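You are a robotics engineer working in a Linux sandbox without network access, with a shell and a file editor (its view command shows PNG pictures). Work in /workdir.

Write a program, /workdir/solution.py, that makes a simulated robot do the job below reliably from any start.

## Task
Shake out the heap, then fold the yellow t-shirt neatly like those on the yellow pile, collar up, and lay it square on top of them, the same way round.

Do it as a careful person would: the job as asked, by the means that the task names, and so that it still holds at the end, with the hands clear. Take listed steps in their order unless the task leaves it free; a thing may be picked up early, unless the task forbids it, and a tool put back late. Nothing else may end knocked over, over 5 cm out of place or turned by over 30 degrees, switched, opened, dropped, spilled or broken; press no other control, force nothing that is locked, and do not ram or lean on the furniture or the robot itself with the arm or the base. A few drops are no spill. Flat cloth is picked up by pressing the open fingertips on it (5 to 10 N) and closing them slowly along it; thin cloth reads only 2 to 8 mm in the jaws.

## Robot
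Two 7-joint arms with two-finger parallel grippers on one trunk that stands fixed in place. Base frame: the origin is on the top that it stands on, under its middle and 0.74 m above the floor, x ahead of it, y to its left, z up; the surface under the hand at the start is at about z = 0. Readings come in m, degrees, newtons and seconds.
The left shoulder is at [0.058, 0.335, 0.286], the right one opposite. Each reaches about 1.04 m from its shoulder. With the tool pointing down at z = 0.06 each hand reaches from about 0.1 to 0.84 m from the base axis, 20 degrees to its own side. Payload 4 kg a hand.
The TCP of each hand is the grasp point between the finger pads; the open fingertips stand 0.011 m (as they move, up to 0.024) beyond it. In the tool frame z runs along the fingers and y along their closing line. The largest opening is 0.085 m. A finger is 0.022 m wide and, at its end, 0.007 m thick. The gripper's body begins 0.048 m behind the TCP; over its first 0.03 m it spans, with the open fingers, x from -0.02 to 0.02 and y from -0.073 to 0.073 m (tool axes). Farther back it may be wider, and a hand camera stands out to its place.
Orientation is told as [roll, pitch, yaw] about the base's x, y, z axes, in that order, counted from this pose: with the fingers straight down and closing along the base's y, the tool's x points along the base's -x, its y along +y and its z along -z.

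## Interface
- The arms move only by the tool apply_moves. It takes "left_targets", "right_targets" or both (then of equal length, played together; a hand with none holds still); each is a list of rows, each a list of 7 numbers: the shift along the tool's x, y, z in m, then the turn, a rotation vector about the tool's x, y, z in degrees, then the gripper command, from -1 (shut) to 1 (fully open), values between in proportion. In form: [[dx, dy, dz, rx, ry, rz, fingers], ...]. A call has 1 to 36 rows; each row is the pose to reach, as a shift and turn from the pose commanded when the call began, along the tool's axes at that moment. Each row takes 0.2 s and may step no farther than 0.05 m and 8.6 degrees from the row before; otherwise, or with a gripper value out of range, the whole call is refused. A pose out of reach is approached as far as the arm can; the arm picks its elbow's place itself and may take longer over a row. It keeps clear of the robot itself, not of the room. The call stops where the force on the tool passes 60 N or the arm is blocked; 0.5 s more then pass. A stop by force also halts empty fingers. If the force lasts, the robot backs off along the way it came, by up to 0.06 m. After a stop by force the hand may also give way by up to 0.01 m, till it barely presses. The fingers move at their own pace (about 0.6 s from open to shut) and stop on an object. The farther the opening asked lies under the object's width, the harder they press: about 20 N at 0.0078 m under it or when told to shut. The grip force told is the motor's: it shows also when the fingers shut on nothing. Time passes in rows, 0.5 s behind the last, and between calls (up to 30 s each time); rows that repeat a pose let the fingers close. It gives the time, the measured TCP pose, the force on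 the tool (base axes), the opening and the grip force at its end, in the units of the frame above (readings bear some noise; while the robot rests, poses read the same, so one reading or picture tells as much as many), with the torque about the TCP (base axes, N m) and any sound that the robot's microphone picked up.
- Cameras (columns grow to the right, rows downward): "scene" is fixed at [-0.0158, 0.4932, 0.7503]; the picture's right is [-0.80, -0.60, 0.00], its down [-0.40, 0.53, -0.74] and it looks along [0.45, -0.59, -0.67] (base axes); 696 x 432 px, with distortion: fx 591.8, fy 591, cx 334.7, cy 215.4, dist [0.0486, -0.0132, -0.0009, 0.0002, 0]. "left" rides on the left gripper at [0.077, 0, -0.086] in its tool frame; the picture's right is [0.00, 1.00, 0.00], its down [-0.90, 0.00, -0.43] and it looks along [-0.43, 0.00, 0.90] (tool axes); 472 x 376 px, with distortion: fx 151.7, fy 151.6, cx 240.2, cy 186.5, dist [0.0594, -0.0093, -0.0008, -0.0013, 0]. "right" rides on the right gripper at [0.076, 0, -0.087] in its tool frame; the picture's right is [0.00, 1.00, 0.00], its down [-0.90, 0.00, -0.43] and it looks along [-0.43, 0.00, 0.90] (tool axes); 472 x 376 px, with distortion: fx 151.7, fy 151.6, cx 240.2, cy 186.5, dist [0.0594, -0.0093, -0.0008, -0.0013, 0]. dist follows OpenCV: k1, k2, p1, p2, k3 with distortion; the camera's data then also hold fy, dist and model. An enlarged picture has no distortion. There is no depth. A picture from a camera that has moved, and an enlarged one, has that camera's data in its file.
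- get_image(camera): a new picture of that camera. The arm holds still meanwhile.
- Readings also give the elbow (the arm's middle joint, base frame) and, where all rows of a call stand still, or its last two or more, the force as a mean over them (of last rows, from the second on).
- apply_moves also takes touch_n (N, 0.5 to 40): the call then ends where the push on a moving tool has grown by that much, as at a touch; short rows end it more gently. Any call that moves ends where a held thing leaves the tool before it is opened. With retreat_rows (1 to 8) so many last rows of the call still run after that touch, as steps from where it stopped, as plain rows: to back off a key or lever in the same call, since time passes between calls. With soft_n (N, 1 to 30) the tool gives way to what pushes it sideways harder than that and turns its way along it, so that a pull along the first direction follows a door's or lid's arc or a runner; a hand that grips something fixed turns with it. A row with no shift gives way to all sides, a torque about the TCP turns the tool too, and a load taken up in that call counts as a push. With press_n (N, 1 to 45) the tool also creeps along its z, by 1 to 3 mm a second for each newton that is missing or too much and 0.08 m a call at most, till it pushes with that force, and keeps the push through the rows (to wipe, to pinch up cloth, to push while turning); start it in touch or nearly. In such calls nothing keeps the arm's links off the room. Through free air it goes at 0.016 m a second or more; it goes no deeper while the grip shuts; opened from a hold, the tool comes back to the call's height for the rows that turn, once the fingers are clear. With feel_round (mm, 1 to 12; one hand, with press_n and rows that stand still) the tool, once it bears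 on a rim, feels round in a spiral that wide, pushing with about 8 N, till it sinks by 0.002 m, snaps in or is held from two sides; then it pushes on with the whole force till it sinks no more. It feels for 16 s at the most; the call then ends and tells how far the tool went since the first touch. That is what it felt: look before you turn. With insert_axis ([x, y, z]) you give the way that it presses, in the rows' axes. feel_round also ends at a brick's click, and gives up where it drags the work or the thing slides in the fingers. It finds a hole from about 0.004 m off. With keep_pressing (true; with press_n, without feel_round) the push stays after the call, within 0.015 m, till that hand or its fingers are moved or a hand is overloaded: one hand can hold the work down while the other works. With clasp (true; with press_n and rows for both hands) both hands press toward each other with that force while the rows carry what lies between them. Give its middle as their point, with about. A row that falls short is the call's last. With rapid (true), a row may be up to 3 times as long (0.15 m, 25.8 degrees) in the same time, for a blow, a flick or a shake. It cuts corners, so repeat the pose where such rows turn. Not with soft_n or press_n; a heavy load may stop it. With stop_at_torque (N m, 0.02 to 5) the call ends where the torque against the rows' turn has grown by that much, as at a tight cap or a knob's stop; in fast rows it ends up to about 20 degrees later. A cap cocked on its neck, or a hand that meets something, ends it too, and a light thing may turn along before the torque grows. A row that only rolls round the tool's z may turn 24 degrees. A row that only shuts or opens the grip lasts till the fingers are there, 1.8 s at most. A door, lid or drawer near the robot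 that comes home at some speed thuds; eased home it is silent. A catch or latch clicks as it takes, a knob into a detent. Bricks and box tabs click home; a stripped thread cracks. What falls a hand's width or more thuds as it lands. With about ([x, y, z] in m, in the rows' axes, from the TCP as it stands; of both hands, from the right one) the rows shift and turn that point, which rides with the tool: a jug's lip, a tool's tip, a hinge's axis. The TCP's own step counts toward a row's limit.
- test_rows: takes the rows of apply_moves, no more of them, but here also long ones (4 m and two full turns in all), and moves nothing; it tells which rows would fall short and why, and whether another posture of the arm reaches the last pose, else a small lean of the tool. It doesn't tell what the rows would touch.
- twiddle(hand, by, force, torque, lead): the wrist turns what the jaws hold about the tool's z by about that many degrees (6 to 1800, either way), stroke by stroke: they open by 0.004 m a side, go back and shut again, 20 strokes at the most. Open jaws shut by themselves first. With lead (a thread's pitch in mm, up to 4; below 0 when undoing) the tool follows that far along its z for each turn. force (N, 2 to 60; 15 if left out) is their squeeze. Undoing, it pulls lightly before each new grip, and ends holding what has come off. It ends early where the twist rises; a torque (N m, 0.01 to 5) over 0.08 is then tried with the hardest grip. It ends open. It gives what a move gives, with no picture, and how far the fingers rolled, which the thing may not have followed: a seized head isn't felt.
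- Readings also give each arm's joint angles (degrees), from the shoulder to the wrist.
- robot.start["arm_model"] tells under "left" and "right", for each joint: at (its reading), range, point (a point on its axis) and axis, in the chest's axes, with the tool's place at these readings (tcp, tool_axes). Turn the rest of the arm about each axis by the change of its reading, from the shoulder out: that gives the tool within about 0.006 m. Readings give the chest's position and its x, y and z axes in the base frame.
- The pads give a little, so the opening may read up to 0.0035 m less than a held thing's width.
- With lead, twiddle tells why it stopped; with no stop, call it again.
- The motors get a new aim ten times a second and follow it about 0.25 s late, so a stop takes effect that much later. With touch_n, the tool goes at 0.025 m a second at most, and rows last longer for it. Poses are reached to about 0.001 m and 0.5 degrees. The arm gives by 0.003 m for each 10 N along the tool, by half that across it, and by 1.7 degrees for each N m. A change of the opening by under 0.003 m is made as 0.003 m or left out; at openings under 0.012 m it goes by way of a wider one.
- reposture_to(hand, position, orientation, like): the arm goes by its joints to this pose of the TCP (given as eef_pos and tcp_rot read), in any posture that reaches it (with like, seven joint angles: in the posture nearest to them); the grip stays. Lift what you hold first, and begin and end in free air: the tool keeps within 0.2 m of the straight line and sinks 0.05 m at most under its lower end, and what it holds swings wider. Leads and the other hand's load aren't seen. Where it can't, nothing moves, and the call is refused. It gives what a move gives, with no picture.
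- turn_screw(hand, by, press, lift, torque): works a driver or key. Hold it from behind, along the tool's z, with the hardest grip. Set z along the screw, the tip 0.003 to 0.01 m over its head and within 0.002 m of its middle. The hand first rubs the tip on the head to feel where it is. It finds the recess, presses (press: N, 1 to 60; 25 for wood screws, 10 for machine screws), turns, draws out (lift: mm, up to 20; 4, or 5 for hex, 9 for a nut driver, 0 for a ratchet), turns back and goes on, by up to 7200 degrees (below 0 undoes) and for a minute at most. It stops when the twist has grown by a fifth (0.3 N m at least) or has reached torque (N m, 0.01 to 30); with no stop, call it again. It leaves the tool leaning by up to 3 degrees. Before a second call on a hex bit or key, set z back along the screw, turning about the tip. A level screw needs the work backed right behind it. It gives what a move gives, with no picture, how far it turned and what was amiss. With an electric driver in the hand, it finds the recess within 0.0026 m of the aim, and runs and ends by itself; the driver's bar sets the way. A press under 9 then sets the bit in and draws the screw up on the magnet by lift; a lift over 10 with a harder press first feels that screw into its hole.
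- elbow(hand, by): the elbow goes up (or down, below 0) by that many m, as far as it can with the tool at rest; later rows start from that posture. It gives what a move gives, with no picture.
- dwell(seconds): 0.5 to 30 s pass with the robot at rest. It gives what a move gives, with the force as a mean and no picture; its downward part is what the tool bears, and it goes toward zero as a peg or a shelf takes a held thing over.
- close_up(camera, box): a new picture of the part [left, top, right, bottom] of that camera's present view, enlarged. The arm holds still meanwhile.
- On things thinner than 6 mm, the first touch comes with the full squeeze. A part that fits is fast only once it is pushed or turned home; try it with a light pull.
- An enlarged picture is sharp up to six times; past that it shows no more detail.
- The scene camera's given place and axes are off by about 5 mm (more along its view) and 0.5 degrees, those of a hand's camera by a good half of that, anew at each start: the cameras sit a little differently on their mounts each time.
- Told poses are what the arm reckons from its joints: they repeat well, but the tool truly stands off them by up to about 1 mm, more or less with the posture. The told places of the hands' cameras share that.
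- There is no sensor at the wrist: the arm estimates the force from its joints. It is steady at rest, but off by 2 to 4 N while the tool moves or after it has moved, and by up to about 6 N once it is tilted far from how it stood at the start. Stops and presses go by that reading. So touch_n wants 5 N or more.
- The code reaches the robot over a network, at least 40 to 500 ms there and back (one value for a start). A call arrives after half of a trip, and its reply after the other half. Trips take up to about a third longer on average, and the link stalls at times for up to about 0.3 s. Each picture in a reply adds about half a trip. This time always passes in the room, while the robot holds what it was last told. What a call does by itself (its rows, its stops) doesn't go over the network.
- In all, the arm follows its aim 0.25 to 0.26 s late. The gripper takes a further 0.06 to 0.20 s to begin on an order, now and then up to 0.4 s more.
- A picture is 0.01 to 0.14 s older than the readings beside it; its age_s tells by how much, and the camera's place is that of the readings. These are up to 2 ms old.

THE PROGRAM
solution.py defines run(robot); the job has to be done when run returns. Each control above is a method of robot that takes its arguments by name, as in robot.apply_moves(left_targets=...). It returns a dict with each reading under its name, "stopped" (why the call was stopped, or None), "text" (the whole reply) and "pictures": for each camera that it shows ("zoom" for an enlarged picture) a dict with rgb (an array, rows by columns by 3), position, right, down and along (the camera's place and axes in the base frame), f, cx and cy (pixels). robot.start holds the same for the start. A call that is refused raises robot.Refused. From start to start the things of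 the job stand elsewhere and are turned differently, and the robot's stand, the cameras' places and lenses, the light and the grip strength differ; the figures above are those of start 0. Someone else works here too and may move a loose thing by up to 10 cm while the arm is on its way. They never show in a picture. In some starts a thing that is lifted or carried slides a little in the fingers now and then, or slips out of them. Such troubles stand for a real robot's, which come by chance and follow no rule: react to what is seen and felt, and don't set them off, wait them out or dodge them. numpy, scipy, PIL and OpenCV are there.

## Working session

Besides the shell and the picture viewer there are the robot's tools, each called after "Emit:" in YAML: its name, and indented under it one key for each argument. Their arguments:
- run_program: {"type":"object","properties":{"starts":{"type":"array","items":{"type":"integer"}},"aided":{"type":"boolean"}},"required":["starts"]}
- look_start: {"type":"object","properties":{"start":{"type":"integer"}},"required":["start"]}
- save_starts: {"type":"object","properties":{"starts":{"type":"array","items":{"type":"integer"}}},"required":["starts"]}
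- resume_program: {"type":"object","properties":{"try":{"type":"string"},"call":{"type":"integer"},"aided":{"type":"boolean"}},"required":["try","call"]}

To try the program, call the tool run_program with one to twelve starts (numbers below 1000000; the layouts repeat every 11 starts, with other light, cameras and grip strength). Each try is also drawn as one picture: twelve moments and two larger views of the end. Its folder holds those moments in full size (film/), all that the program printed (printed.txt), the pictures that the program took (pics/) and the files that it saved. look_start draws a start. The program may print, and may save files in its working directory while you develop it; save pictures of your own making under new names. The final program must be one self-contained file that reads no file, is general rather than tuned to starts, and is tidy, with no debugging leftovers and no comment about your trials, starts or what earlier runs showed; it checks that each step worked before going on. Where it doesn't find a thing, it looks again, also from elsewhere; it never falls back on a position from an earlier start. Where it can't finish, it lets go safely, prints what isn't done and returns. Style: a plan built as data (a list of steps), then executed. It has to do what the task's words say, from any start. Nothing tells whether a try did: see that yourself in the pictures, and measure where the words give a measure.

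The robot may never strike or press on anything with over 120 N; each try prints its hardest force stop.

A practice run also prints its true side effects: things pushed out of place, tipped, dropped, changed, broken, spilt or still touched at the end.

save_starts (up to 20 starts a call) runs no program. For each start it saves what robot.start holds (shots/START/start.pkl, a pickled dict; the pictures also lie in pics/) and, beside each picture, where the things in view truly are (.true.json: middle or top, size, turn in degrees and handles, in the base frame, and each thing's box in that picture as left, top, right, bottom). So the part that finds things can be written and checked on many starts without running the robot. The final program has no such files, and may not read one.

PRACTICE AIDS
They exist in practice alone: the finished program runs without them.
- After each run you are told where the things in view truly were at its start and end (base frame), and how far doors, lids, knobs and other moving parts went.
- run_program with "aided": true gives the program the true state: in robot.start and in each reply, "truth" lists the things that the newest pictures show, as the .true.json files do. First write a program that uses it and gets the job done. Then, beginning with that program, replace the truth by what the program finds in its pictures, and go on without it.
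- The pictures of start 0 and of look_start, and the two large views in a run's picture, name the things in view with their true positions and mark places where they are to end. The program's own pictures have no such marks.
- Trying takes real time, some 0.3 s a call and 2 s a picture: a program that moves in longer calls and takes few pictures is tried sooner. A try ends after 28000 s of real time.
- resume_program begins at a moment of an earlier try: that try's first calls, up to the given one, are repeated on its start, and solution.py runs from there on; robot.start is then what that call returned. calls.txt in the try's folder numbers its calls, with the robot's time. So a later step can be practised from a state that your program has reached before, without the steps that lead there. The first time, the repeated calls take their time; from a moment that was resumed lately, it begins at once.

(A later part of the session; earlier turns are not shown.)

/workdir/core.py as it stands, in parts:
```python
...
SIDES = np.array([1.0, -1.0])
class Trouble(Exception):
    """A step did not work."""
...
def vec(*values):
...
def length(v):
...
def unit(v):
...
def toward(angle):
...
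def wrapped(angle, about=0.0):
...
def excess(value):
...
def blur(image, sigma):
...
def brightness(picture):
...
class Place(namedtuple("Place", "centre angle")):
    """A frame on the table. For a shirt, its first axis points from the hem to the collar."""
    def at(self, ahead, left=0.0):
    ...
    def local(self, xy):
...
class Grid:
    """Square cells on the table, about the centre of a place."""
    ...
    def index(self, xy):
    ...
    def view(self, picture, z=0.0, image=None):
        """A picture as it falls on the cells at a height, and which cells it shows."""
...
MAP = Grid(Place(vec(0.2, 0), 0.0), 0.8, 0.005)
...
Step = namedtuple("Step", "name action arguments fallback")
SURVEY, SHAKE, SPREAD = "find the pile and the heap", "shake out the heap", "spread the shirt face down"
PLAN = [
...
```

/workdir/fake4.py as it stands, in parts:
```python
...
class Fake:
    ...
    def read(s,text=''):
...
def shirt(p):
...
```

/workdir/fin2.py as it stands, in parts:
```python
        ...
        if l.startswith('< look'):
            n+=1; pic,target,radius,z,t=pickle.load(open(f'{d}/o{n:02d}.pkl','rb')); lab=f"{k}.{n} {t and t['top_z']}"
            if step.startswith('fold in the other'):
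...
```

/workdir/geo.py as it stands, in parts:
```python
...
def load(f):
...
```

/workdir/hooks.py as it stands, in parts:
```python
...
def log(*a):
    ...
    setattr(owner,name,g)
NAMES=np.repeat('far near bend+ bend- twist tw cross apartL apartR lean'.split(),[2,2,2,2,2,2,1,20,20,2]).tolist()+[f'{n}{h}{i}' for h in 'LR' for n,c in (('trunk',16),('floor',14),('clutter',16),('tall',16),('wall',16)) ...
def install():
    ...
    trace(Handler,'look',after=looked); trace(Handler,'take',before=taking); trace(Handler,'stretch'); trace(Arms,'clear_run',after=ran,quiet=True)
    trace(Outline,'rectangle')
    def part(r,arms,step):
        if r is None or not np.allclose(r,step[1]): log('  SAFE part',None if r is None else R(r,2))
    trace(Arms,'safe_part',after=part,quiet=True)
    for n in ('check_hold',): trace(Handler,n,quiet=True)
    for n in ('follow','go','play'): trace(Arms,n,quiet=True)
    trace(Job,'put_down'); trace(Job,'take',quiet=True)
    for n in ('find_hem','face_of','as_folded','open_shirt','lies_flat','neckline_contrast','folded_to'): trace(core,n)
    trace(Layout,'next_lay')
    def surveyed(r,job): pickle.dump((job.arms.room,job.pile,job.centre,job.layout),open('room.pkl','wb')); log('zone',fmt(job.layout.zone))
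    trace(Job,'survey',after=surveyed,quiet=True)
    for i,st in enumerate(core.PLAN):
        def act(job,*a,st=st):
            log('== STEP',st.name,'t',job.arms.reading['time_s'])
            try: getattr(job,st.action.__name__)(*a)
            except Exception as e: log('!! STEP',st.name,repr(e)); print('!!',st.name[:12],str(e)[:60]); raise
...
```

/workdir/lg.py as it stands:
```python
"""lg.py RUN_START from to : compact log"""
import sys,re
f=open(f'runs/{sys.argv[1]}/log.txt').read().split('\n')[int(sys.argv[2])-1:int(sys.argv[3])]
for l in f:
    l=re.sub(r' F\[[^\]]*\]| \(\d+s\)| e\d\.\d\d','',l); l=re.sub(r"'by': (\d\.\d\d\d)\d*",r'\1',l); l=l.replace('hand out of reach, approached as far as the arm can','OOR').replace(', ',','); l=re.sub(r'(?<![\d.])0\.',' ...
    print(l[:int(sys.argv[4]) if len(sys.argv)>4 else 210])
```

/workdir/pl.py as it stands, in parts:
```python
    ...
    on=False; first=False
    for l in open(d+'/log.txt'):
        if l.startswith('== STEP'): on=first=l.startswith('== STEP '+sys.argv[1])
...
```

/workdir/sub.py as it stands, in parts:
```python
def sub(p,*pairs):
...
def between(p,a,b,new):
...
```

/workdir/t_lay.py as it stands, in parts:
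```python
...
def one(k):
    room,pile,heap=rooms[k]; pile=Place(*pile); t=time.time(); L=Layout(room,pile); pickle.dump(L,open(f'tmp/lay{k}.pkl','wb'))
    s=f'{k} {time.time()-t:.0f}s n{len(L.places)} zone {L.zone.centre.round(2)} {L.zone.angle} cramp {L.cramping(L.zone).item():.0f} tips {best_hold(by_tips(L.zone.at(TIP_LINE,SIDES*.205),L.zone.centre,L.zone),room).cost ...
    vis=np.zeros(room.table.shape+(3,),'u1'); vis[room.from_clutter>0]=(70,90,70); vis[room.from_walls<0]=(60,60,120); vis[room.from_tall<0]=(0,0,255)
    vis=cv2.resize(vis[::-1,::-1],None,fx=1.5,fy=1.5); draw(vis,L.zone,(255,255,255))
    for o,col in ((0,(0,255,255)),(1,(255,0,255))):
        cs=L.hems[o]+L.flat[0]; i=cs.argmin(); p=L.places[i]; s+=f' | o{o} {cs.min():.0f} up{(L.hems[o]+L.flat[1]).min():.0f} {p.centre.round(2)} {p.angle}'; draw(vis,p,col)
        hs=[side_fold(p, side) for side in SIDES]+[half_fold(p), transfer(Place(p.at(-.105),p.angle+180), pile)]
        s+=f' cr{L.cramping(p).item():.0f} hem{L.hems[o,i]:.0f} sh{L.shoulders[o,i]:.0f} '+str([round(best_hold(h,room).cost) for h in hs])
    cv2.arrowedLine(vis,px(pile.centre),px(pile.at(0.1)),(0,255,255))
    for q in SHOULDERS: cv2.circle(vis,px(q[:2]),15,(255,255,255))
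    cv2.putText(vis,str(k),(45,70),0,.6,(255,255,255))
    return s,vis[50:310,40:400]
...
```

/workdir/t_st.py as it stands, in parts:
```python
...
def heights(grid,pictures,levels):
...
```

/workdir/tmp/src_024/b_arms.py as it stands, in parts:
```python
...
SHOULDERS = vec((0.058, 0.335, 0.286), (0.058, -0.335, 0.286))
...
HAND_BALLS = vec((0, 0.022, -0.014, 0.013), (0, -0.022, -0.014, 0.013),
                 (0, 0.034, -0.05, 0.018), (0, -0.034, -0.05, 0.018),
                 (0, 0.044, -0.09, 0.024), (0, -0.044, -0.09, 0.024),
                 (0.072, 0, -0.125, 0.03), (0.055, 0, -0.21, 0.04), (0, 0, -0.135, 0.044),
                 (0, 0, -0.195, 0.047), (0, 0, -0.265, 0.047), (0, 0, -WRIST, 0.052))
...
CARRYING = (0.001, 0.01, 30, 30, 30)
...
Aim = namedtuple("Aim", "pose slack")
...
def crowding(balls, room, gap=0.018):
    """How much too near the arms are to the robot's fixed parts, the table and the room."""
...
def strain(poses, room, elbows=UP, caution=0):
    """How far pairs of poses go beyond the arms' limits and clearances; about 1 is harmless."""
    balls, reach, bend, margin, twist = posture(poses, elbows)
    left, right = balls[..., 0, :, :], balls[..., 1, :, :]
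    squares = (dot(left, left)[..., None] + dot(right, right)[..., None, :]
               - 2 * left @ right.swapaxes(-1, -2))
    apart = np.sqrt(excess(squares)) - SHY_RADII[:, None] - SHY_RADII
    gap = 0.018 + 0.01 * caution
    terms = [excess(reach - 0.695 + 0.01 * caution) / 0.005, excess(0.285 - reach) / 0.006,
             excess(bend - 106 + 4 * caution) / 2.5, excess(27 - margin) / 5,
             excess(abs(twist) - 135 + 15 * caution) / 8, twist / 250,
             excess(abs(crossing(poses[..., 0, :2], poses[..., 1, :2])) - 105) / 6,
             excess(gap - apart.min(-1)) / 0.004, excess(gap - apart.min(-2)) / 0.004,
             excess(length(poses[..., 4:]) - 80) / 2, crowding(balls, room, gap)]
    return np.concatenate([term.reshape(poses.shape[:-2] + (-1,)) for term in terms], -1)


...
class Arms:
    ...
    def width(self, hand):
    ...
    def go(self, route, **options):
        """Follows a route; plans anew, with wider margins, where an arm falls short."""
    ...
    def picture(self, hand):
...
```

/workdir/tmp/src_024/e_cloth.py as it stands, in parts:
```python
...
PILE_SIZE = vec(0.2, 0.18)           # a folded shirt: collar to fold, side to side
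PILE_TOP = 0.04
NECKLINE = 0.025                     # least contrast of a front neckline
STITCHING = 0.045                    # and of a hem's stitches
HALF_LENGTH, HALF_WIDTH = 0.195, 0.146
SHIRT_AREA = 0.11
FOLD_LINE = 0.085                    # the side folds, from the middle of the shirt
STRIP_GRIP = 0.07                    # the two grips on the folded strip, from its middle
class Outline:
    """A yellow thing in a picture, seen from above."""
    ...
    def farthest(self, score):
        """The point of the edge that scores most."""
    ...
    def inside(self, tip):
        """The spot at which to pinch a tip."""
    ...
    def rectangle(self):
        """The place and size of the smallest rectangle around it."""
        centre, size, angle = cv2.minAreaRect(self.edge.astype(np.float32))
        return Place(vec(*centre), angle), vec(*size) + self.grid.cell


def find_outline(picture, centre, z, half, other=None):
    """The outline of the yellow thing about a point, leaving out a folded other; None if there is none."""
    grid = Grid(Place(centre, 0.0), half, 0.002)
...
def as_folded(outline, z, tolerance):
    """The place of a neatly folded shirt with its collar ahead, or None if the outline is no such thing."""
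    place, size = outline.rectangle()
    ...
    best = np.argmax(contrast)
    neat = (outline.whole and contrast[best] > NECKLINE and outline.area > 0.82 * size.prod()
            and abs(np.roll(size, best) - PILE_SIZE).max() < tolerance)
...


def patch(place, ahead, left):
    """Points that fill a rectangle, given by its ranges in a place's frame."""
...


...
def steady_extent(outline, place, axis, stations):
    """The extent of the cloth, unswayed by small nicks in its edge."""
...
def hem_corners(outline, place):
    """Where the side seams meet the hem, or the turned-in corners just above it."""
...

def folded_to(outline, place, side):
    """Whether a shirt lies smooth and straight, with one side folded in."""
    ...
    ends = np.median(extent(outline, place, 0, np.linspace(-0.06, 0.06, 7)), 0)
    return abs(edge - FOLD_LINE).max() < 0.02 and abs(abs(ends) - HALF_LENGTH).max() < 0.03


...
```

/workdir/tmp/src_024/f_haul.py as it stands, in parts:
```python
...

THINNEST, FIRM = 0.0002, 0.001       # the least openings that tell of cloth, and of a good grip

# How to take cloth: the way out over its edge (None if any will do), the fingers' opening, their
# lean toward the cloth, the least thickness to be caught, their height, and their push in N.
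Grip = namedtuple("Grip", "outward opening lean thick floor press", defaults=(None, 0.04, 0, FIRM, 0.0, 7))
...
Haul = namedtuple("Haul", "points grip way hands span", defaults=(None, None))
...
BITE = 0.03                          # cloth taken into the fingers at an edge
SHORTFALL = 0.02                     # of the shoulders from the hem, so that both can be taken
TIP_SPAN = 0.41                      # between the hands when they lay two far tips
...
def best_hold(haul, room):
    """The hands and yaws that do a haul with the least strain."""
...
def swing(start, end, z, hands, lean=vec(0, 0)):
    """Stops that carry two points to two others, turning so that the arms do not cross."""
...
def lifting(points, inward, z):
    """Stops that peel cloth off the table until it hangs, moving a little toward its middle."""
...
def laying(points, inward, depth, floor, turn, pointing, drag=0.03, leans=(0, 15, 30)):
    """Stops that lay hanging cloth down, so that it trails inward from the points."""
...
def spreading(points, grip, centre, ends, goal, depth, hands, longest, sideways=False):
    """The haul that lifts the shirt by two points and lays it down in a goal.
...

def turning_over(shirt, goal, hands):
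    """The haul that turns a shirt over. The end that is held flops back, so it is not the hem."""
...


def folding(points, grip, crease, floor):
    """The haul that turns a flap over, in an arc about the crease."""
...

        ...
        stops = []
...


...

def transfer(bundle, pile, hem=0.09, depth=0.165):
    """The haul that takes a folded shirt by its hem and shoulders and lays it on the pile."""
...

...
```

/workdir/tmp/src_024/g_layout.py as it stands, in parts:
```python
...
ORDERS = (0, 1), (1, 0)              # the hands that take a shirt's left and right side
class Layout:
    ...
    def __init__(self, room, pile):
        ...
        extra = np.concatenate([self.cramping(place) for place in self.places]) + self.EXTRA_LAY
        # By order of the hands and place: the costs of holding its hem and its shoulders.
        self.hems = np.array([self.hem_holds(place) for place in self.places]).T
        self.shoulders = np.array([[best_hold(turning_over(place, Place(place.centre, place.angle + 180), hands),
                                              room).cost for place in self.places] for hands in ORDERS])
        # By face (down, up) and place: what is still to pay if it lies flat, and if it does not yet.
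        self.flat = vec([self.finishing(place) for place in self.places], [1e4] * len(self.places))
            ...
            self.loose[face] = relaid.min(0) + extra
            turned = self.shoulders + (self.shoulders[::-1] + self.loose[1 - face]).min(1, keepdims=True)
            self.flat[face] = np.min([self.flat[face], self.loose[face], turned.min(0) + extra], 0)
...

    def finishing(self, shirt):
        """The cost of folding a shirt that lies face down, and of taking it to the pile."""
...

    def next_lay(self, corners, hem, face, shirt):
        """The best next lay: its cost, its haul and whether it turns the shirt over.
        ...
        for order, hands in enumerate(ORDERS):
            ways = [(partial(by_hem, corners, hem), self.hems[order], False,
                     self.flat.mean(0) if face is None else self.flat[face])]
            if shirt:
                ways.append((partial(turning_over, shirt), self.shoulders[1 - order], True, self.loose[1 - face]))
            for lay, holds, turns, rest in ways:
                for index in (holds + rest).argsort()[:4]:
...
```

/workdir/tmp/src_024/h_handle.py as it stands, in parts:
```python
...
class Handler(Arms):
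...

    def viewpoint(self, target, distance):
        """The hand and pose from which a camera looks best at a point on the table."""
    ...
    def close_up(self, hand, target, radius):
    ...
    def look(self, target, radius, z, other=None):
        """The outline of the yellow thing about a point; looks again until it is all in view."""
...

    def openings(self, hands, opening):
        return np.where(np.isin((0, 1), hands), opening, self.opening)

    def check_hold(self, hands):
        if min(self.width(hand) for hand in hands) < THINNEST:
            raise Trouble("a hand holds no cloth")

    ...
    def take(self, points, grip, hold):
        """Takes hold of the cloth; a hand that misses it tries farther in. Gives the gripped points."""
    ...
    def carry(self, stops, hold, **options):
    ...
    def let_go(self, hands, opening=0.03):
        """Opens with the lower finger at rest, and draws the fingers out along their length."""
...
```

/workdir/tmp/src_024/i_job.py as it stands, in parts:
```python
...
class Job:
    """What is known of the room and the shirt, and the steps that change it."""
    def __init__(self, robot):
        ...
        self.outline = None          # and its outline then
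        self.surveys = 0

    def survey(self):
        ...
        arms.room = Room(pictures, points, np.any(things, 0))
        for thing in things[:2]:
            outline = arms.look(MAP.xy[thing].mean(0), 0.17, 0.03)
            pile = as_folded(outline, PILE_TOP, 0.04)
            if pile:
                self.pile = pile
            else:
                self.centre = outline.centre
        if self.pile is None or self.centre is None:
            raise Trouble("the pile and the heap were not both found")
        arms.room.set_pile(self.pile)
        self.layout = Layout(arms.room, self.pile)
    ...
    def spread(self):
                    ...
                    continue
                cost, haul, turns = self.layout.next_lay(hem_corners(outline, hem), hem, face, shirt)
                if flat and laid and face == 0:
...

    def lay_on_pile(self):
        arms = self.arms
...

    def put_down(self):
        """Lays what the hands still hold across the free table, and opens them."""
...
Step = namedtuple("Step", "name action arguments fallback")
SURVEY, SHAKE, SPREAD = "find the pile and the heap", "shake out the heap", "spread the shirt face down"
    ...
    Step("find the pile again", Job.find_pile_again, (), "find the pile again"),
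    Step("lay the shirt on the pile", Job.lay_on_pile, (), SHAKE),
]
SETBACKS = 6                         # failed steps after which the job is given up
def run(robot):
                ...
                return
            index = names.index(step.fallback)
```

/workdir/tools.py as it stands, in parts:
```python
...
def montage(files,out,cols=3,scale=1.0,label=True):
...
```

View /workdir/tmp/m.png

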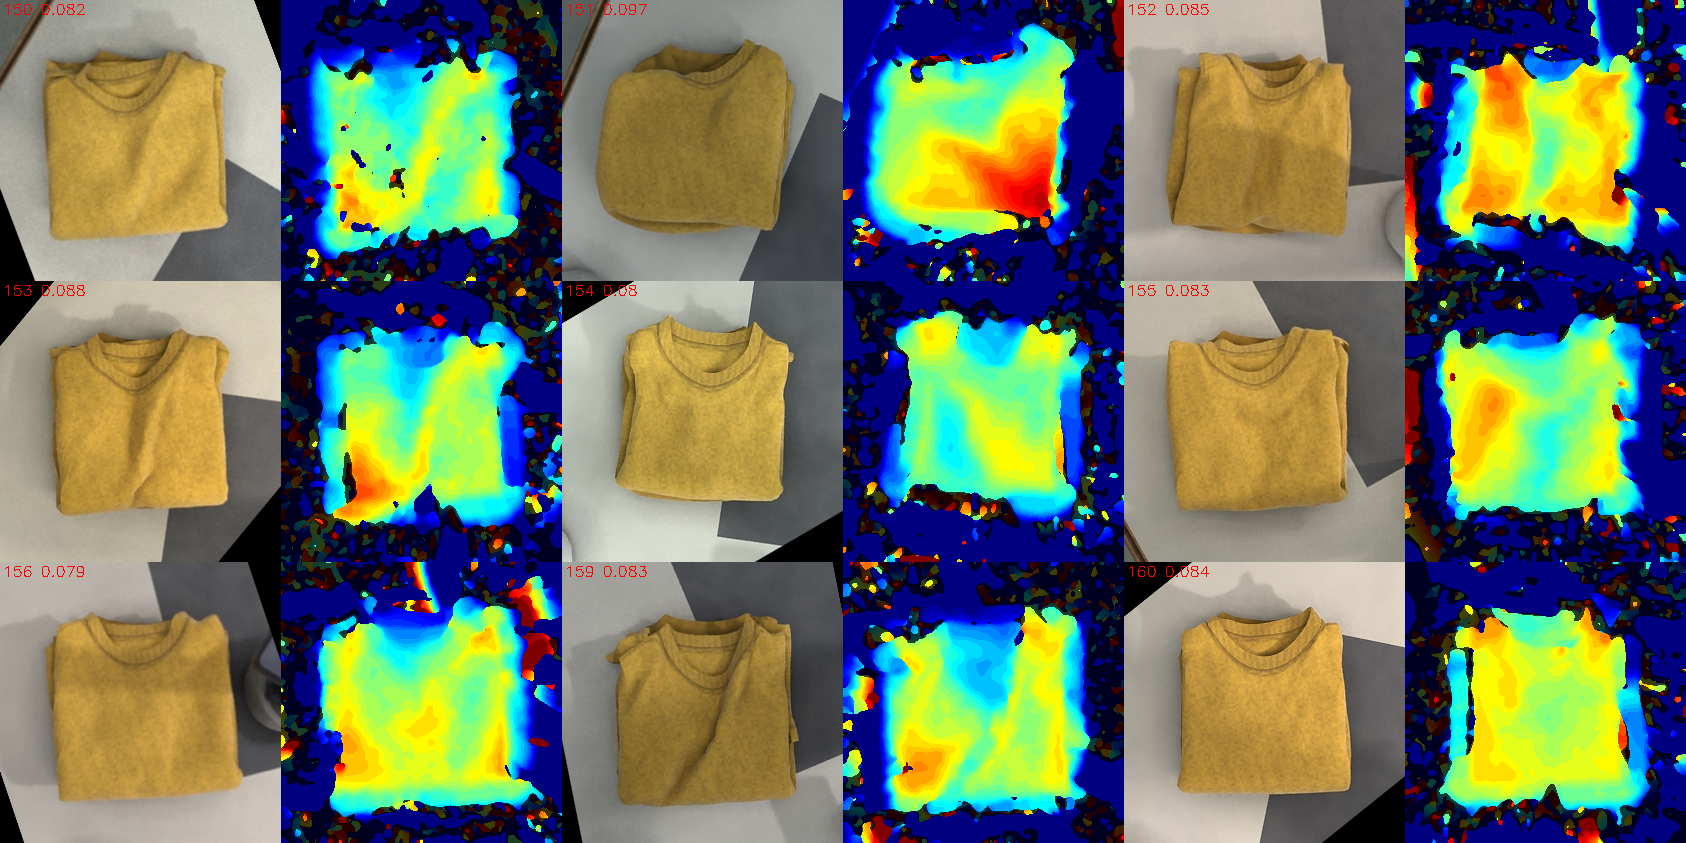

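```bash
cd /workdir && export OMP_NUM_THREADS=1 OPENBLAS_NUM_THREADS=1 && cat > t_cr.py <<'E'
import sys,glob,pickle,re
from core import *
from tools import montage
def crease(picture,place,z,s=2.5):
    grid=Grid(place,0.1,0.001); light=grid.view(picture,z,brightness(picture))[0]
    best=np.zeros(light.shape); n=len(light)
    for angle in range(0,180,15):
        M=cv2.getRotationMatrix2D((n//2,n//2),angle,1); r=cv2.warpAffine(light,M,(n,n),borderMode=cv2.BORDER_REPLICATE)
        r=ndimage.gaussian_filter(r,(1.5,8)); v=np.minimum(np.roll(r,7,0),np.roll(r,-7,0))-r
        best=np.maximum(best,cv2.warpAffine(v,M,(n,n),flags=cv2.WARP_INVERSE_MAP))
    loc=place.local(grid.xy); m=(loc[...,0]>-.065)&(loc[...,0]<.015)&(abs(loc[...,1])<.055)
    return best[m].max(),best*m
ims=[]
for d in sorted(sum((glob.glob(f'runs/{r}_start*') for r in sys.argv[1:]),[])):
    step='';n=0;first=None;done=0
    for l in open(d+'/log.txt'):
        if l.startswith('== STEP'): step=l[8:]; done=0
        m=re.match(r'< as_folded P\(\[([-\d.]+), ([-\d.]+)\],(-?\d+)\)',l)
        if m and step.startswith('find the pile'):
            pile=Place(vec(float(m[1]),float(m[2])),float(m[3])); first=first or pile
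            if length(pile.centre-first.centre)>.006: print(d,'pile moved',(pile.centre-first.centre).round(3),pile.angle-first.angle)
        if l.startswith('< look'):
            n+=1
            if step.startswith('lay the') and not done:
                done=1; pic,target,radius,z,t=pickle.load(open(f'{d}/o{n:02d}.pkl','rb')); c,f=crease(pic,pile,.065)
                im=np.ascontiguousarray(Grid(pile,.13,.001).view(pic,.06)[0][::-1,::-1,::-1]); cv2.putText(im,f'{d[-3:]} {c:.3f} {t and t["top_z"]}',(2,14),0,.5,(0,0,255),1); ims.append(im)
montage(ims,'tmp/m.png',6,1)
E
python3 t_cr.py 022 023 024
```

```text
runs/023_start137 pile moved [-0.005 -0.005] -1.0
runs/023_start138 pile moved [-0.007  0.   ] 1.0
runs/024_start151 pile moved [-0.006  0.022] 4.0
```

View /workdir/tmp/m.png

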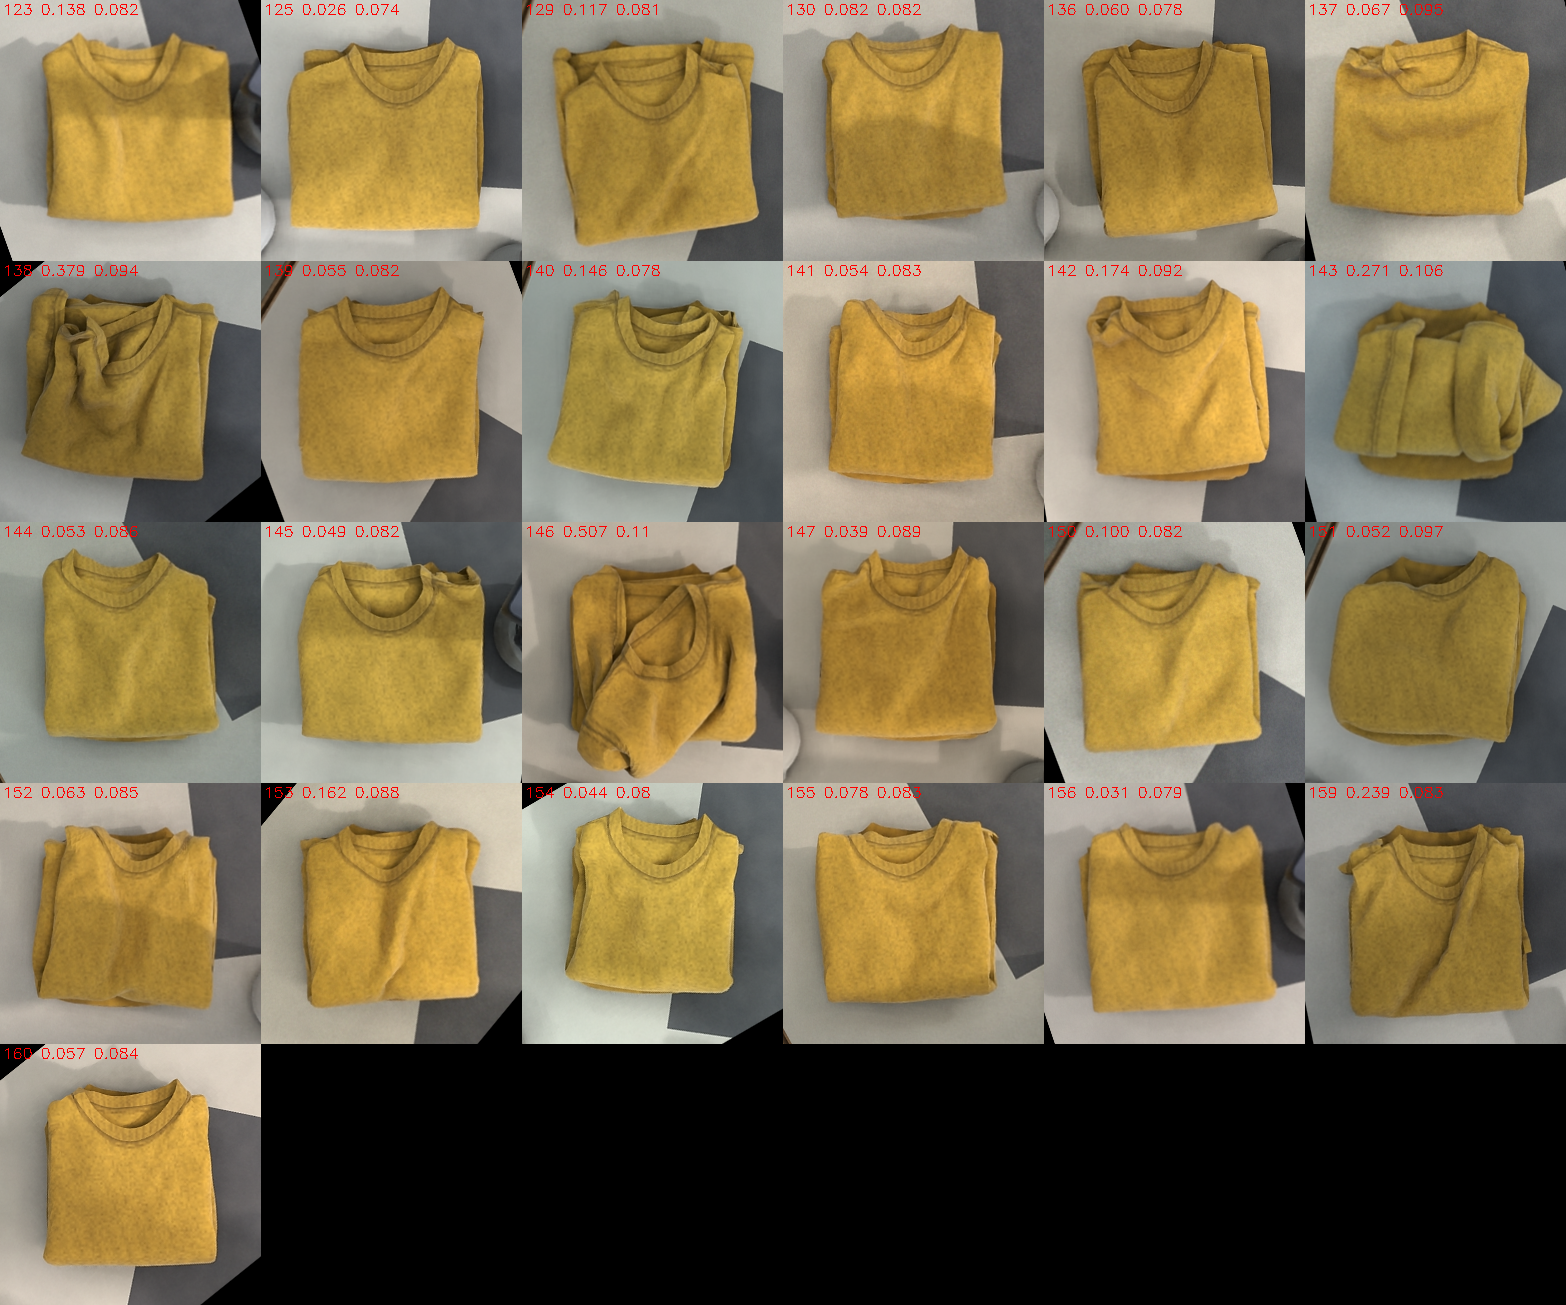

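```bash
cd /workdir && cat > t_pz.py <<'E'
import sys,glob,re,numpy as np
for d in sorted(sum((glob.glob(f'runs/{r}_start*') for r in sys.argv[1:]),[])):
    on=False;prev=None
    for l in open(d+'/log.txt'):
        if l.startswith('== STEP'): on=l.startswith('== STEP lay the')
        if l.startswith('> look'): on=False
        if on and l.startswith('> take'): hold=re.findall(r'\(([\d.]+),\((\d),(\d)\),\(([-\d.]+),([-\d.]+)\)\)',l); out=np.array([float(x) for x in re.findall(r'-?\d+\.\d+',l)[4:6]])
        m=re.findall(r'[lr] \[([-\d.,]+)\] F\[([-\d,]+)\] w([\d.]+) J\[([-\d,]+)\]',l)
        if on and len(m)==2:
            P=np.array([[float(x) for x in h[0].split(',')] for h in m])
            if 'press_n' in l: print(d[-3:],hold[0][1:3],[round((float(y)-np.degrees(np.arctan2(out[1],out[0])))%360) for y in hold[0][3:]],'z',prev[:,2],P[:,2],'moved out',((P-prev)[:,:2]@out).round(3),[h[1] for h in m],[h[2] for h in m])
            prev=P
E
python3 t_pz.py 023 024
```

```text
137 ('0', '1') [90, 90] z [0.033 0.035] [0.032 0.032] moved out [-0.012 -0.013] ['0,1,7', '0,0,8'] ['0.0049', '0.0068']
137 ('0', '1') [90, 90] z [0.031 0.032] [0.033 0.032] moved out [-0.013  0.   ] ['2,1,10', '0,0,8'] ['0.0072', '0.0068']
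138 ('0', '1') [270, 90] z [0.033 0.032] [0.031 0.031] moved out [-0.013 -0.011] ['4,2,6', '2,-1,6'] ['0.0045', '0.0076']
138 ('0', '1') [270, 90] z [0.03  0.031] [0.031 0.031] moved out [-0.015  0.   ] ['1,0,8', '2,-1,7'] ['0.0067', '0.0076']
139 ('0', '1') [90, 90] z [0.032 0.032] [0.03  0.032] moved out [-0.01  -0.012] ['1,0,8', '1,1,7'] ['0.0061', '0.0068']
140 ('0', '1') [90, 90] z [0.032 0.031] [0.03  0.031] moved out [-0.011 -0.01 ] ['3,-1,7', '3,2,7'] ['0.0044', '0.0053']
140 ('0', '1') [90, 90] z [0.028 0.031] [0.029 0.031] moved out [-0.013 -0.001] ['4,-2,8', '3,2,7'] ['0.008', '0.0053']
141 ('0', '1') [270, 270] z [0.032 0.032] [0.027 0.031] moved out [-0.011 -0.013] ['2,-4,7', '-1,0,6'] ['0.0071', '0.0088']
142 ('0', '1') [90, 90] z [0.032 0.029] [0.033 0.029] moved out [-0.013 -0.011] ['4,1,9', '0,2,7'] ['0.0049', '0.0046']
142 ('0', '1') [90, 90] z [0.03  0.027] [0.033 0.027] moved out [-0.014 -0.015] ['4,2,10', '-1,1,7'] ['0.0088', '0.0073']
143 ('0', '1') [90, 90] z [0.032 0.033] [0.028 0.031] moved out [-0.013 -0.011] ['1,1,8', '1,1,7'] ['0.0059', '0.0053']
144 ('0', '1') [270, 270] z [0.033 0.032] [0.03  0.032] moved out [-0.011 -0.011] ['-1,1,8', '2,-2,7'] ['0.0061', '0.008']
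145 ('0', '1') [270, 270] z [0.032 0.032] [0.028 0.031] moved out [-0.012 -0.013] ['2,0,6', '2,-3,6'] ['0.0048', '0.0055']
145 ('0', '1') [270, 270] z [0.03 0.03] [0.028 0.031] moved out [-0.014  0.   ] ['2,0,8', '2,-2,6'] ['0.0064', '0.0055']
146 ('0', '1') [270, 270] z [0.033 0.031] [0.027 0.032] moved out [-0.01  -0.012] ['0,-3,7', '2,-2,8'] ['0.0052', '0.0075']
147 ('0', '1') [90, 90] z [0.031 0.035] [0.032 0.029] moved out [-0.009 -0.011] ['3,2,8', '2,0,7'] ['0.01', '0.006']
150 ('0', '1') [90, 90] z [0.032 0.033] [0.031 0.03 ] moved out [-0.012 -0.011] ['2,1,6', '0,1,7'] ['0.0077', '0.0088']
151 ('0', '1') [90, 90] z [0.033 0.034] [0.033 0.032] moved out [-0.013 -0.01 ] ['0,1,6', '-2,1,8'] ['0.0072', '0.0065']
152 ('0', '1') [270, 270] z [0.031 0.032] [0.029 0.031] moved out [-0.012 -0.011] ['-2,-2,7', '1,-2,8'] ['0.0063', '0.0063']
153 ('0', '1') [270, 90] z [0.032 0.03 ] [0.031 0.032] moved out [-0.012 -0.013] ['2,0,8', '-2,0,9'] ['0.0085', '0.0088']
154 ('0', '1') [270, 90] z [0.032 0.032] [0.031 0.031] moved out [-0.01  -0.011] ['2,1,8', '-1,0,8'] ['0.0047', '0.008']
154 ('0', '1') [270, 90] z [0.03  0.031] [0.03  0.031] moved out [-0.015  0.   ] ['-1,-1,10', '-1,-1,8'] ['0.0085', '0.008']
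155 ('1', '0') [270, 270] z [0.032 0.031] [0.03  0.032] moved out [-0.013 -0.013] ['3,0,10', '0,-2,9'] ['0.0076', '0.0096']
156 ('0', '1') [270, 270] z [0.033 0.032] [0.032 0.032] moved out [-0.01  -0.011] ['0,-2,6', '0,-2,7'] ['0.0075', '0.0083']
159 ('0', '1') [90, 90] z [0.032 0.034] [0.03  0.032] moved out [-0.01  -0.011] ['3,4,6', '2,0,7'] ['0.0052', '0.0064']
160 ('0', '1') [270, 90] z [0.033 0.034] [0.032 0.03 ] moved out [-0.011 -0.01 ] ['1,1,8', '2,2,7'] ['0.0065', '0.0077']
```

```bash
cd /workdir && grep -n -E "^(==|!|> |< )" runs/024_start168/log.txt | cut -c1-150 | head -40; n=$(grep -n "SAFE" runs/024_start168/log.txt | head -1 | cut -d: -f1); python3 lg.py 024_start168 $((n-12)) $((n+22)) 230
```

```text
1:== STEP find the pile and the heap t 0.0
9:> look [0.16, 0.145] 0.170 0.030 
12:< look O([0.156, 0.144],0.0298,True)
13:> rectangle 
14:< rectangle (P([0.157, 0.142],50),[0.174, 0.191])
15:< neckline_contrast 0.009416103
16:< neckline_contrast 0.010715961
17:< neckline_contrast 0.010751247
18:< neckline_contrast 0.06950617
19:< as_folded P([0.157, 0.142],-40)
20:> look [-0.09, -0.202] 0.170 0.030 
31:< look O([-0.103, -0.235],0.0209,True)
32:> rectangle 
33:< rectangle (P([-0.108, -0.229],38),[0.171, 0.165])
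34:< neckline_contrast 0.019072533
35:< neckline_contrast 0.018391132
36:< neckline_contrast 0.026242733
37:< neckline_contrast 0.04587555
39:== STEP shake out the heap t 26.8
40:> take [[-0.103, -0.235]] (None,0.055,0,0.001,0.033,0) (1.892,(0),(None)) 
57:! go Trouble('the arms found no way')
58:> put_down 
69:! go Trouble('the arms found no way')
70:> look [-0.103, -0.235] 0.200 0.030 P([0.157, 0.142],-40) 
76:< look O([-0.102, -0.236],0.0210,True)
77:> take [[-0.102, -0.236]] (None,0.055,0,0.001,0.020,0) (1.775,(0),(None)) 
85:! go Trouble('the arms found no way')
86:> put_down 
97:! go Trouble('the arms found no way')
98:> look [-0.102, -0.236] 0.200 0.030 P([0.157, 0.142],-40) 
103:< look O([-0.102, -0.236],0.0210,True)
104:> take [[-0.102, -0.236]] (None,0.055,0,0.001,0.008,0) (1.923,(0),(None)) 
115:! go Trouble('the arms found no way')
116:> put_down 
124:! go Trouble('the arms found no way')
125:> look [-0.102, -0.236] 0.200 0.030 P([0.157, 0.142],-40) 
130:< look O([-0.102, -0.236],0.0210,True)
131:!! STEP shake out the heap Trouble('the heap was not caught')
132:> put_down 
135:== STEP shake out the heap t 88.8
> rectangle 
< rectangle (P([-.108,-.229],38),[.171,.165])
< neckline_contrast .019072533
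< neckline_contrast .018391132
< neckline_contrast .026242733
< neckline_contrast .04587555
zone P([.49,.19],165)
== STEP shake out the heap t 26.8
> take [[-.103,-.235]] (None,.055,0,.001,.033,0) (1.892,(0),(None)) 
  drift 4 of 15 6.3 wallR15 210 [[21,-19,-24,117,-9,82,-5],[121,-33,5,116,-3,100,-77]]
  #27 apply 5  t55.0  l [.18,.223,.342] w.0552 J[17,-21,-13,115,-5,86,-1] | r [-.018,-.263,.364] w.0852 J[122,-28,0,116,-5,96,-79] |
  drift 0 of 11 6.4 wallR15 210 [[21,-19,-24,117,-9,82,-5],[121,-33,5,116,-3,100,-77]]
  SAFE part [[.17,.21,.31,148.63,-1.16,-.08],[-.01,-.27,.34,222.63,-2.96,-5.62]]
  #28 apply 1  t55.9  l [.168,.206,.335] w.0552 J[18,-21,-16,116,-7,85,-2] | r [-.006,-.268,.366] w.0852 J[122,-30,1,116,-5,97,-79] |
  drift 0 of 11 6.3 wallR15 210 [[21,-19,-24,117,-9,82,-5],[121,-33,5,116,-3,100,-77]]
  SAFE part [[.16,.2,.31,147.6,-1.21,-.08],[-.0,-.27,.34,222.26,-3.03,-5.57]]
  #29 apply 1  t57.4  l [.166,.2,.334] w.0552 J[19,-21,-18,116,-7,84,-2] | r [-.003,-.269,.367] w.0852 J[121,-30,2,116,-4,98,-78] |
  drift 0 of 11 6.3 wallR15 210 [[21,-19,-24,117,-9,82,-5],[121,-33,5,116,-3,100,-77]]
  #30 elbow 0 {'hand': 'left',.006} t58.6  l [.166,.2,.334] w.0552 J[27,-20,-13,116,-5,84,-6] | r [-.003,-.269,.367] w.0852 J[121,-30,2,116,-4,98,-78] |
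  drift 0 of 11 6.3 wallR15 210 [[30,-18,-19,117,-7,81,-9],[121,-33,5,116,-3,100,-77]]
  SAFE part None
  drift 0 of 15 6.0 wallR15 210 [[30,-18,-19,117,-7,81,-9],[120,-33,4,114,-2,100,-78]]
  SAFE part None
  drift 0 of 19 4.1 wallR15 210 [[29,-18,-18,117,-7,81,-9],[121,-31,4,114,-1,98,-77]]
  SAFE part None
! go Trouble('the arms found no way')
> put_down 
  #31 apply 3  t60.6  l [.166,.199,.334] w.0303 J[27,-20,-13,116,-5,84,-6] | r [-.001,-.27,.367] w.0303 J[121,-31,2,116,-4,98,-78] |
  strain 1.5 wallR15 210 at 0 of 3 [[.17,.2,.31,147.5,-1.05,-.16],[-.0,-.27,.34,222.3,-3.02,-5.45]]
  drift 0 of 2 4.4 wallR15 210 [[27,-20,-12,109,-5,92,-6],[122,-31,4,108,-5,105,-77]]
  SAFE part None
  strain 1.5 wallR15 210 at 0 of 4 [[.17,.2,.31,147.5,-1.05,-.16],[-.0,-.27,.34,222.3,-3.02,-5.45]]
  drift 0 of 3 5.7 wallR15 210 [[27,-20,-12,109,-5,92,-6],[122,-32,4,108,-5,104,-77]]
  SAFE part None
  strain 1.5 wallR15 210 at 0 of 5 [[.17,.2,.31,147.5,-1.05,-.16],[-.0,-.27,.34,222.3,-3.02,-5.45]]
```

```bash
cd /workdir && cat > ed.py <<'E'
from sub import *
sub('src/b_arms.py',
("""    gap = 0.018 + 0.01 * caution
""","""    off_axis = length(balls[..., len(HAND_BALLS) - 1, :2] - SHOULDERS[:, :2])
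    gap = 0.018 + 0.01 * caution
"""),
("""             excess(length(poses[..., 4:]) - 80) / 2, crowding(balls, room, gap)]""",
"""             excess(length(poses[..., 4:]) - 80) / 2, excess(0.15 + 0.04 * caution - off_axis) / 0.03,
             crowding(balls, room, gap)]"""))
sub('hooks.py',("apartR lean'.split(),[2,2,2,2,2,2,1,20,20,2])","apartR lean axis'.split(),[2,2,2,2,2,2,1,20,20,2,2])"))
sub('src/f_haul.py',
("SHORTFALL = 0.02 ","SHORTFALL = 0.016"),
)
between('src/f_haul.py','def turning_over','def folding','''def turning_over(sleeves, shirt, goal, hands):
    """The haul that turns a shirt over. The end that is held flops back, so it is not the hem."""
    ends = goal.at(SLEEVE[0], -SIDES * (SLEEVE[1] + 0.02))
    return spreading(sleeves, Grip(), shirt.centre, lambda _: ends, goal, 0.33, hands, 0.43)


''')
between('src/f_haul.py','def transfer',None,'''def transfer(bundle, pile, hem=0.09, depth=0.16):
    """The haul that takes a folded shirt by its hem and shoulders and lays it on the pile."""
    grip = Grip(toward(bundle.angle), 0.05, 7, BOTH_HALVES + 0.0012)
    back, z = -toward(pile.angle), PILE_TOP + depth + 0.05

    def way(start, hands):
        end = pile.at(*bundle.local(start).T) - back * 0.012
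        up = lifting(start, -grip.outward * depth / 2, z)
        up += swing(up[-1].points, end, z, hands, back * 40)
        down = laying(end, back, depth, PILE_TOP + 0.01, up[-1].turn, back, 0.0, (50, 45, 40))
        return up + [down[0]._replace(z=z)], down
    return Haul(bundle.at(hem - 0.058, SIDES * STRIP_GRIP), grip, way)

''')
sub('src/f_haul.py',("""of a good grip
""","""of a good grip
BOTH_HALVES = 0.0044                 # and of both halves of a folded shirt
"""))
sub('src/g_layout.py',
("""holding its hem and its shoulders.""","""holding its hem and its sleeves."""),
("""        self.shoulders = np.array([[best_hold(turning_over(place, Place(place.centre, place.angle + 180), hands),
                                              room).cost for place in self.places] for hands in ORDERS])
""","""        self.sleeves = np.array([self.sleeve_holds(place) for place in self.places]).T
"""),
("self.shoulders + (self.shoulders[::-1]","self.sleeves + (self.sleeves[::-1]"),
("""    def finishing(self""",'''    def sleeve_holds(self, shirt):
        """The costs of turning a shirt over where it lies, in either order of the hands."""
        sleeves, goal = shirt.at(SLEEVE[0], SIDES * SLEEVE[1]), Place(shirt.centre, shirt.angle + 180)
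        return [best_hold(turning_over(sleeves, shirt, goal, hands), self.room).cost for hands in ORDERS]

    def finishing(self'''),
("def next_lay(self, corners, hem, face, shirt):","def next_lay(self, outline, hem, face, shirt):"),
("""partial(by_hem, corners, hem)""","partial(by_hem, hem_corners(outline, hem), hem)"),
("""                ways.append((partial(turning_over, shirt), self.shoulders[1 - order], True, self.loose[1 - face]))
""","""                ways.append((partial(turning_over, sleeve_tips(outline, shirt), shirt),
                             self.sleeves[1 - order], True, self.loose[1 - face]))
"""))
sub('src/e_cloth.py',
("""SHIRT_AREA = 0.11
""","""SLEEVE = vec(0.11, 0.17)             # the middle of a sleeve, from the middle of the shirt
SHIRT_AREA = 0.11
"""),
("""def folded_to(""",'''def sleeve_tips(outline, shirt):
    """The outermost spots of an open shirt's sleeves."""
    ahead, left = shirt.local(outline.edge).T
    return vec(*(outline.inside(outline.farthest(side * left + 0.4 * ahead)) for side in SIDES))


def folded_to('''),
("abs(edge - FOLD_LINE).max() < 0.02","abs(edge - FOLD_LINE).max() < 0.016"),
("""        return Place(vec(*centre), angle), vec(*size) + self.grid.cell
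""","""        return Place(vec(*centre), angle), vec(*size) + self.grid.cell

    def squareness(self):
        return self.area / self.rectangle()[1].prod()
"""),
("outline.area > 0.82 * size.prod()","outline.squareness() > 0.82"),
("""def patch(place""",'''def heights(grid, pictures):
    """How high the cloth lies in each cell, from two pictures taken side by side."""
    details = [blur(light, 0.7) - blur(light, 3) for light in map(brightness, pictures)]
    levels, likeness = np.arange(0, 0.12, 0.002), []
    for z in levels:
        a, b = (grid.view(picture, z, detail)[0] for picture, detail in zip(pictures, details))
        likeness.append(blur(a * b, 3) / np.sqrt(blur(a * a, 3) * blur(b * b, 3) + 1e-12))
    return levels[ndimage.gaussian_filter(likeness, (0.7, 2, 2)).argmax(0)]


def crease_contrast(picture, shirt, z):
    """How dark the darkest crease runs across the chest of a folded shirt."""
    best = 0.0
    for angle in range(0, 180, 15):
        grid = Grid(Place(shirt.centre, angle), 0.11, 0.001)
        light = ndimage.gaussian_filter(grid.view(picture, z, brightness(picture))[0], (1.5, 8))
        dark = np.minimum(np.roll(light, 7, 0), np.roll(light, -7, 0)) - light
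        chest = (abs(shirt.local(grid.xy) + (0.025, 0)) < (0.04, 0.055)).all(-1)
        best = max(best, dark[chest].max())
    return best


def faults_on_pile(outline, second_picture, pile):
    """What is amiss with a shirt that was laid on the pile."""
    top, grid = as_folded(outline, PILE_TOP + 0.02, 0.03), Grid(pile, 0.11, 0.001)
    inset = (PILE_SIZE / 2 - abs(pile.local(grid.xy))).min(-1)
    thickness = heights(grid, (outline.picture, second_picture))[inset > 0.028] - PILE_TOP
    faults = {"askew": not top or abs(wrapped(top.angle - pile.angle)) > 8,
              "overhanging": (abs(pile.local(outline.edge)) - PILE_SIZE / 2).max() > 0.022,
              "too small": (thickness < 0.004).mean() > 0.05,
              "lumpy": np.quantile(thickness, 0.98) > 0.048,
              "creased": crease_contrast(outline.picture, pile, PILE_TOP + 0.025) > CREASE}
    return [name for name, found in faults.items() if found]


def patch(place'''),
("""STITCHING = 0.045                    # and of a hem's stitches
""","""STITCHING = 0.045                    # of a hem's stitches
CREASE = 0.15                        # and of a crease
"""))
sub('src/h_handle.py',
("""    def viewpoint(self""","""    def viewpoint(self"""),
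('''    def openings(self''','''    def look_again(self, picture, target, radius):
        """A second picture of a point, from a little to the side of one that was just taken."""
        poses = self.poses()
        hand = length(poses[:, :3] - picture["position"]).argmin()
        steps = np.zeros((2, 2, 6))
        steps[:, hand, :2] = SIDES[:, None] * unit(picture["right"][:2]) * 0.08
        moved = (poses + steps)[(strain(poses + steps, self.room) ** 2).sum(-1).argmin()]
        self.go([{hand: Aim(moved[hand], CARRYING)}])
        return self.close_up(hand, target, radius)

    def openings(self'''),
('''    def check_hold(self, hands):
        if min(self.width(hand) for hand in hands) < THINNEST:
            raise Trouble("a hand holds no cloth")''','''    def check_hold(self, hands, thick=THINNEST):
        if min(self.width(hand) for hand in hands) < thick:
            raise Trouble("a hand has lost its cloth")'''))
sub('src/i_job.py',
("""        for thing in things[:2]:
            outline = arms.look(MAP.xy[thing].mean(0), 0.17, 0.03)
            pile = as_folded(outline, PILE_TOP, 0.04)
            if pile:
                self.pile = pile
            else:
                self.centre = outline.centre
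        if self.pile is None or self.centre is None:
            raise Trouble("the pile and the heap were not both found")
""","""        outlines = sorted((arms.look(MAP.xy[thing].mean(0), 0.17, 0.03) for thing in things[:2]),
                          key=Outline.squareness)
        self.pile = len(outlines) == 2 and as_folded(outlines[1], PILE_TOP, 0.04)
        if not self.pile:
            raise Trouble("the pile and the heap were not both found")
        self.centre = outlines[0].centre
"""),
("self.layout.next_lay(hem_corners(outline, hem), hem, face, shirt)","self.layout.next_lay(outline, hem, face, shirt)"),
("""        self.surveys = 0
""","""        self.carried = None          # the hold on it, and the stops that are to lay it on the pile
        self.surveys = 0
        self.can_redo = True         # whether there is still room to fold it anew
"""))
between('src/i_job.py','    def lay_on_pile','    def put_down','''    def take_up(self):
        arms = self.arms
        hem = steady_extent(self.outline, self.shirt, 0, SIDES * STRIP_GRIP)[:, 1]
        _, hold, up, down = self.take([transfer(self.shirt, self.pile, hem)])
        arms.carry(up[:2], hold, rest=2)
        arms.check_hold(hold.hands, BOTH_HALVES if self.can_redo else THINNEST)
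        arms.carry(up[2:] + down[:1], hold, rest=3)
        arms.check_hold(hold.hands, BOTH_HALVES if self.can_redo else THINNEST)
        self.carried = hold, down[1:]

    def lay_on_pile(self):
        arms, (hold, down) = self.arms, self.carried
        self.centre = self.pile.centre
        arms.carry(down, hold, speed=0.55)
        arms.let_go(hold.hands, 0.04)
        outline = arms.look(self.centre, 0.17, PILE_TOP + 0.015)
        faults = faults_on_pile(outline, arms.look_again(outline.picture, self.centre, 0.17), self.pile)
        if faults:
            raise Trouble("the shirt on the pile is " + " and ".join(faults))

''')
sub('src/i_job.py',
("""    Step("lay the shirt on the pile\"""","""    Step("take up the folded shirt", Job.take_up, (), SPREAD),
    Step("lay the shirt on the pile\""""),
("""            index = names.index(step.fallback)""","""            index, job.can_redo = names.index(step.fallback), setbacks < SETBACKS - 2"""))
sub('hooks.py',("'folded_to'):","'folded_to','faults_on_pile','crease_contrast'):"))
sub('t_lay.py',("L.shoulders","L.sleeves"))
E
python3 ed.py && ./build.sh && export OMP_NUM_THREADS=1 OPENBLAS_NUM_THREADS=1 && cat > t_fc.py <<'E'
import sys,glob,pickle,re
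from core import *
for f in sorted(glob.glob(f'runs/024_start*/pair_final_*.pkl')):
    a,b,t=pickle.load(open(f,'rb')); log=open(f.rsplit('/',1)[0]+'/log.txt').read()
    m=re.findall(r'STEP find the pile again.*?as_folded P\(\[([-\d.]+), ([-\d.]+)\],(-?\d+)\)',log,re.S)[-1]; pile=Place(vec(float(m[0]),float(m[1])),float(m[2]))
    o=find_outline(a,pile.centre,.055,.27); loc=pile.local(o.edge); grid=Grid(pile,.11,.001); inset = (PILE_SIZE / 2 - abs(pile.local(grid.xy))).min(-1)
    th=heights(grid,(a,b))[inset>.028]-PILE_TOP; top=as_folded(o,.06,.03)
    print(f[14:17],faults_on_pile(o,b,pile),'over',(loc.max(0)-PILE_SIZE/2).round(3),(-loc.min(0)-PILE_SIZE/2).round(3),'thin',(th<.004).mean().round(3),np.quantile(th,.98).round(3),round(crease_contrast(a,pile,.065),3),round(top.angle-pile.angle))
E
python3 t_fc.py
```

```text
150 [] over [-0.011  0.008] [-0.    -0.004] thin 0.006 0.034 0.1 3
151 ['lumpy'] over [-0.001  0.017] [-0.007  0.001] thin 0.0 0.054 0.055 -6
152 [] over [-0.012  0.009] [-0.004 -0.003] thin 0.001 0.044 0.062 -2
153 ['creased'] over [-0.009  0.001] [-0.005 -0.001] thin 0.004 0.042 0.16 2
154 [] over [ 0.004 -0.003] [-0.019 -0.002] thin 0.004 0.034 0.045 -4
155 [] over [-0.007  0.008] [-0.01  -0.004] thin 0.0 0.04 0.077 2
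156 [] over [-0.011  0.005] [-0.001  0.012] thin 0.0 0.036 0.03 5
159 ['creased'] over [-0.012  0.003] [0.004 0.005] thin 0.002 0.04 0.249 3
160 [] over [-0.006 -0.003] [-0.008 -0.002] thin 0.0 0.038 0.056 2
```

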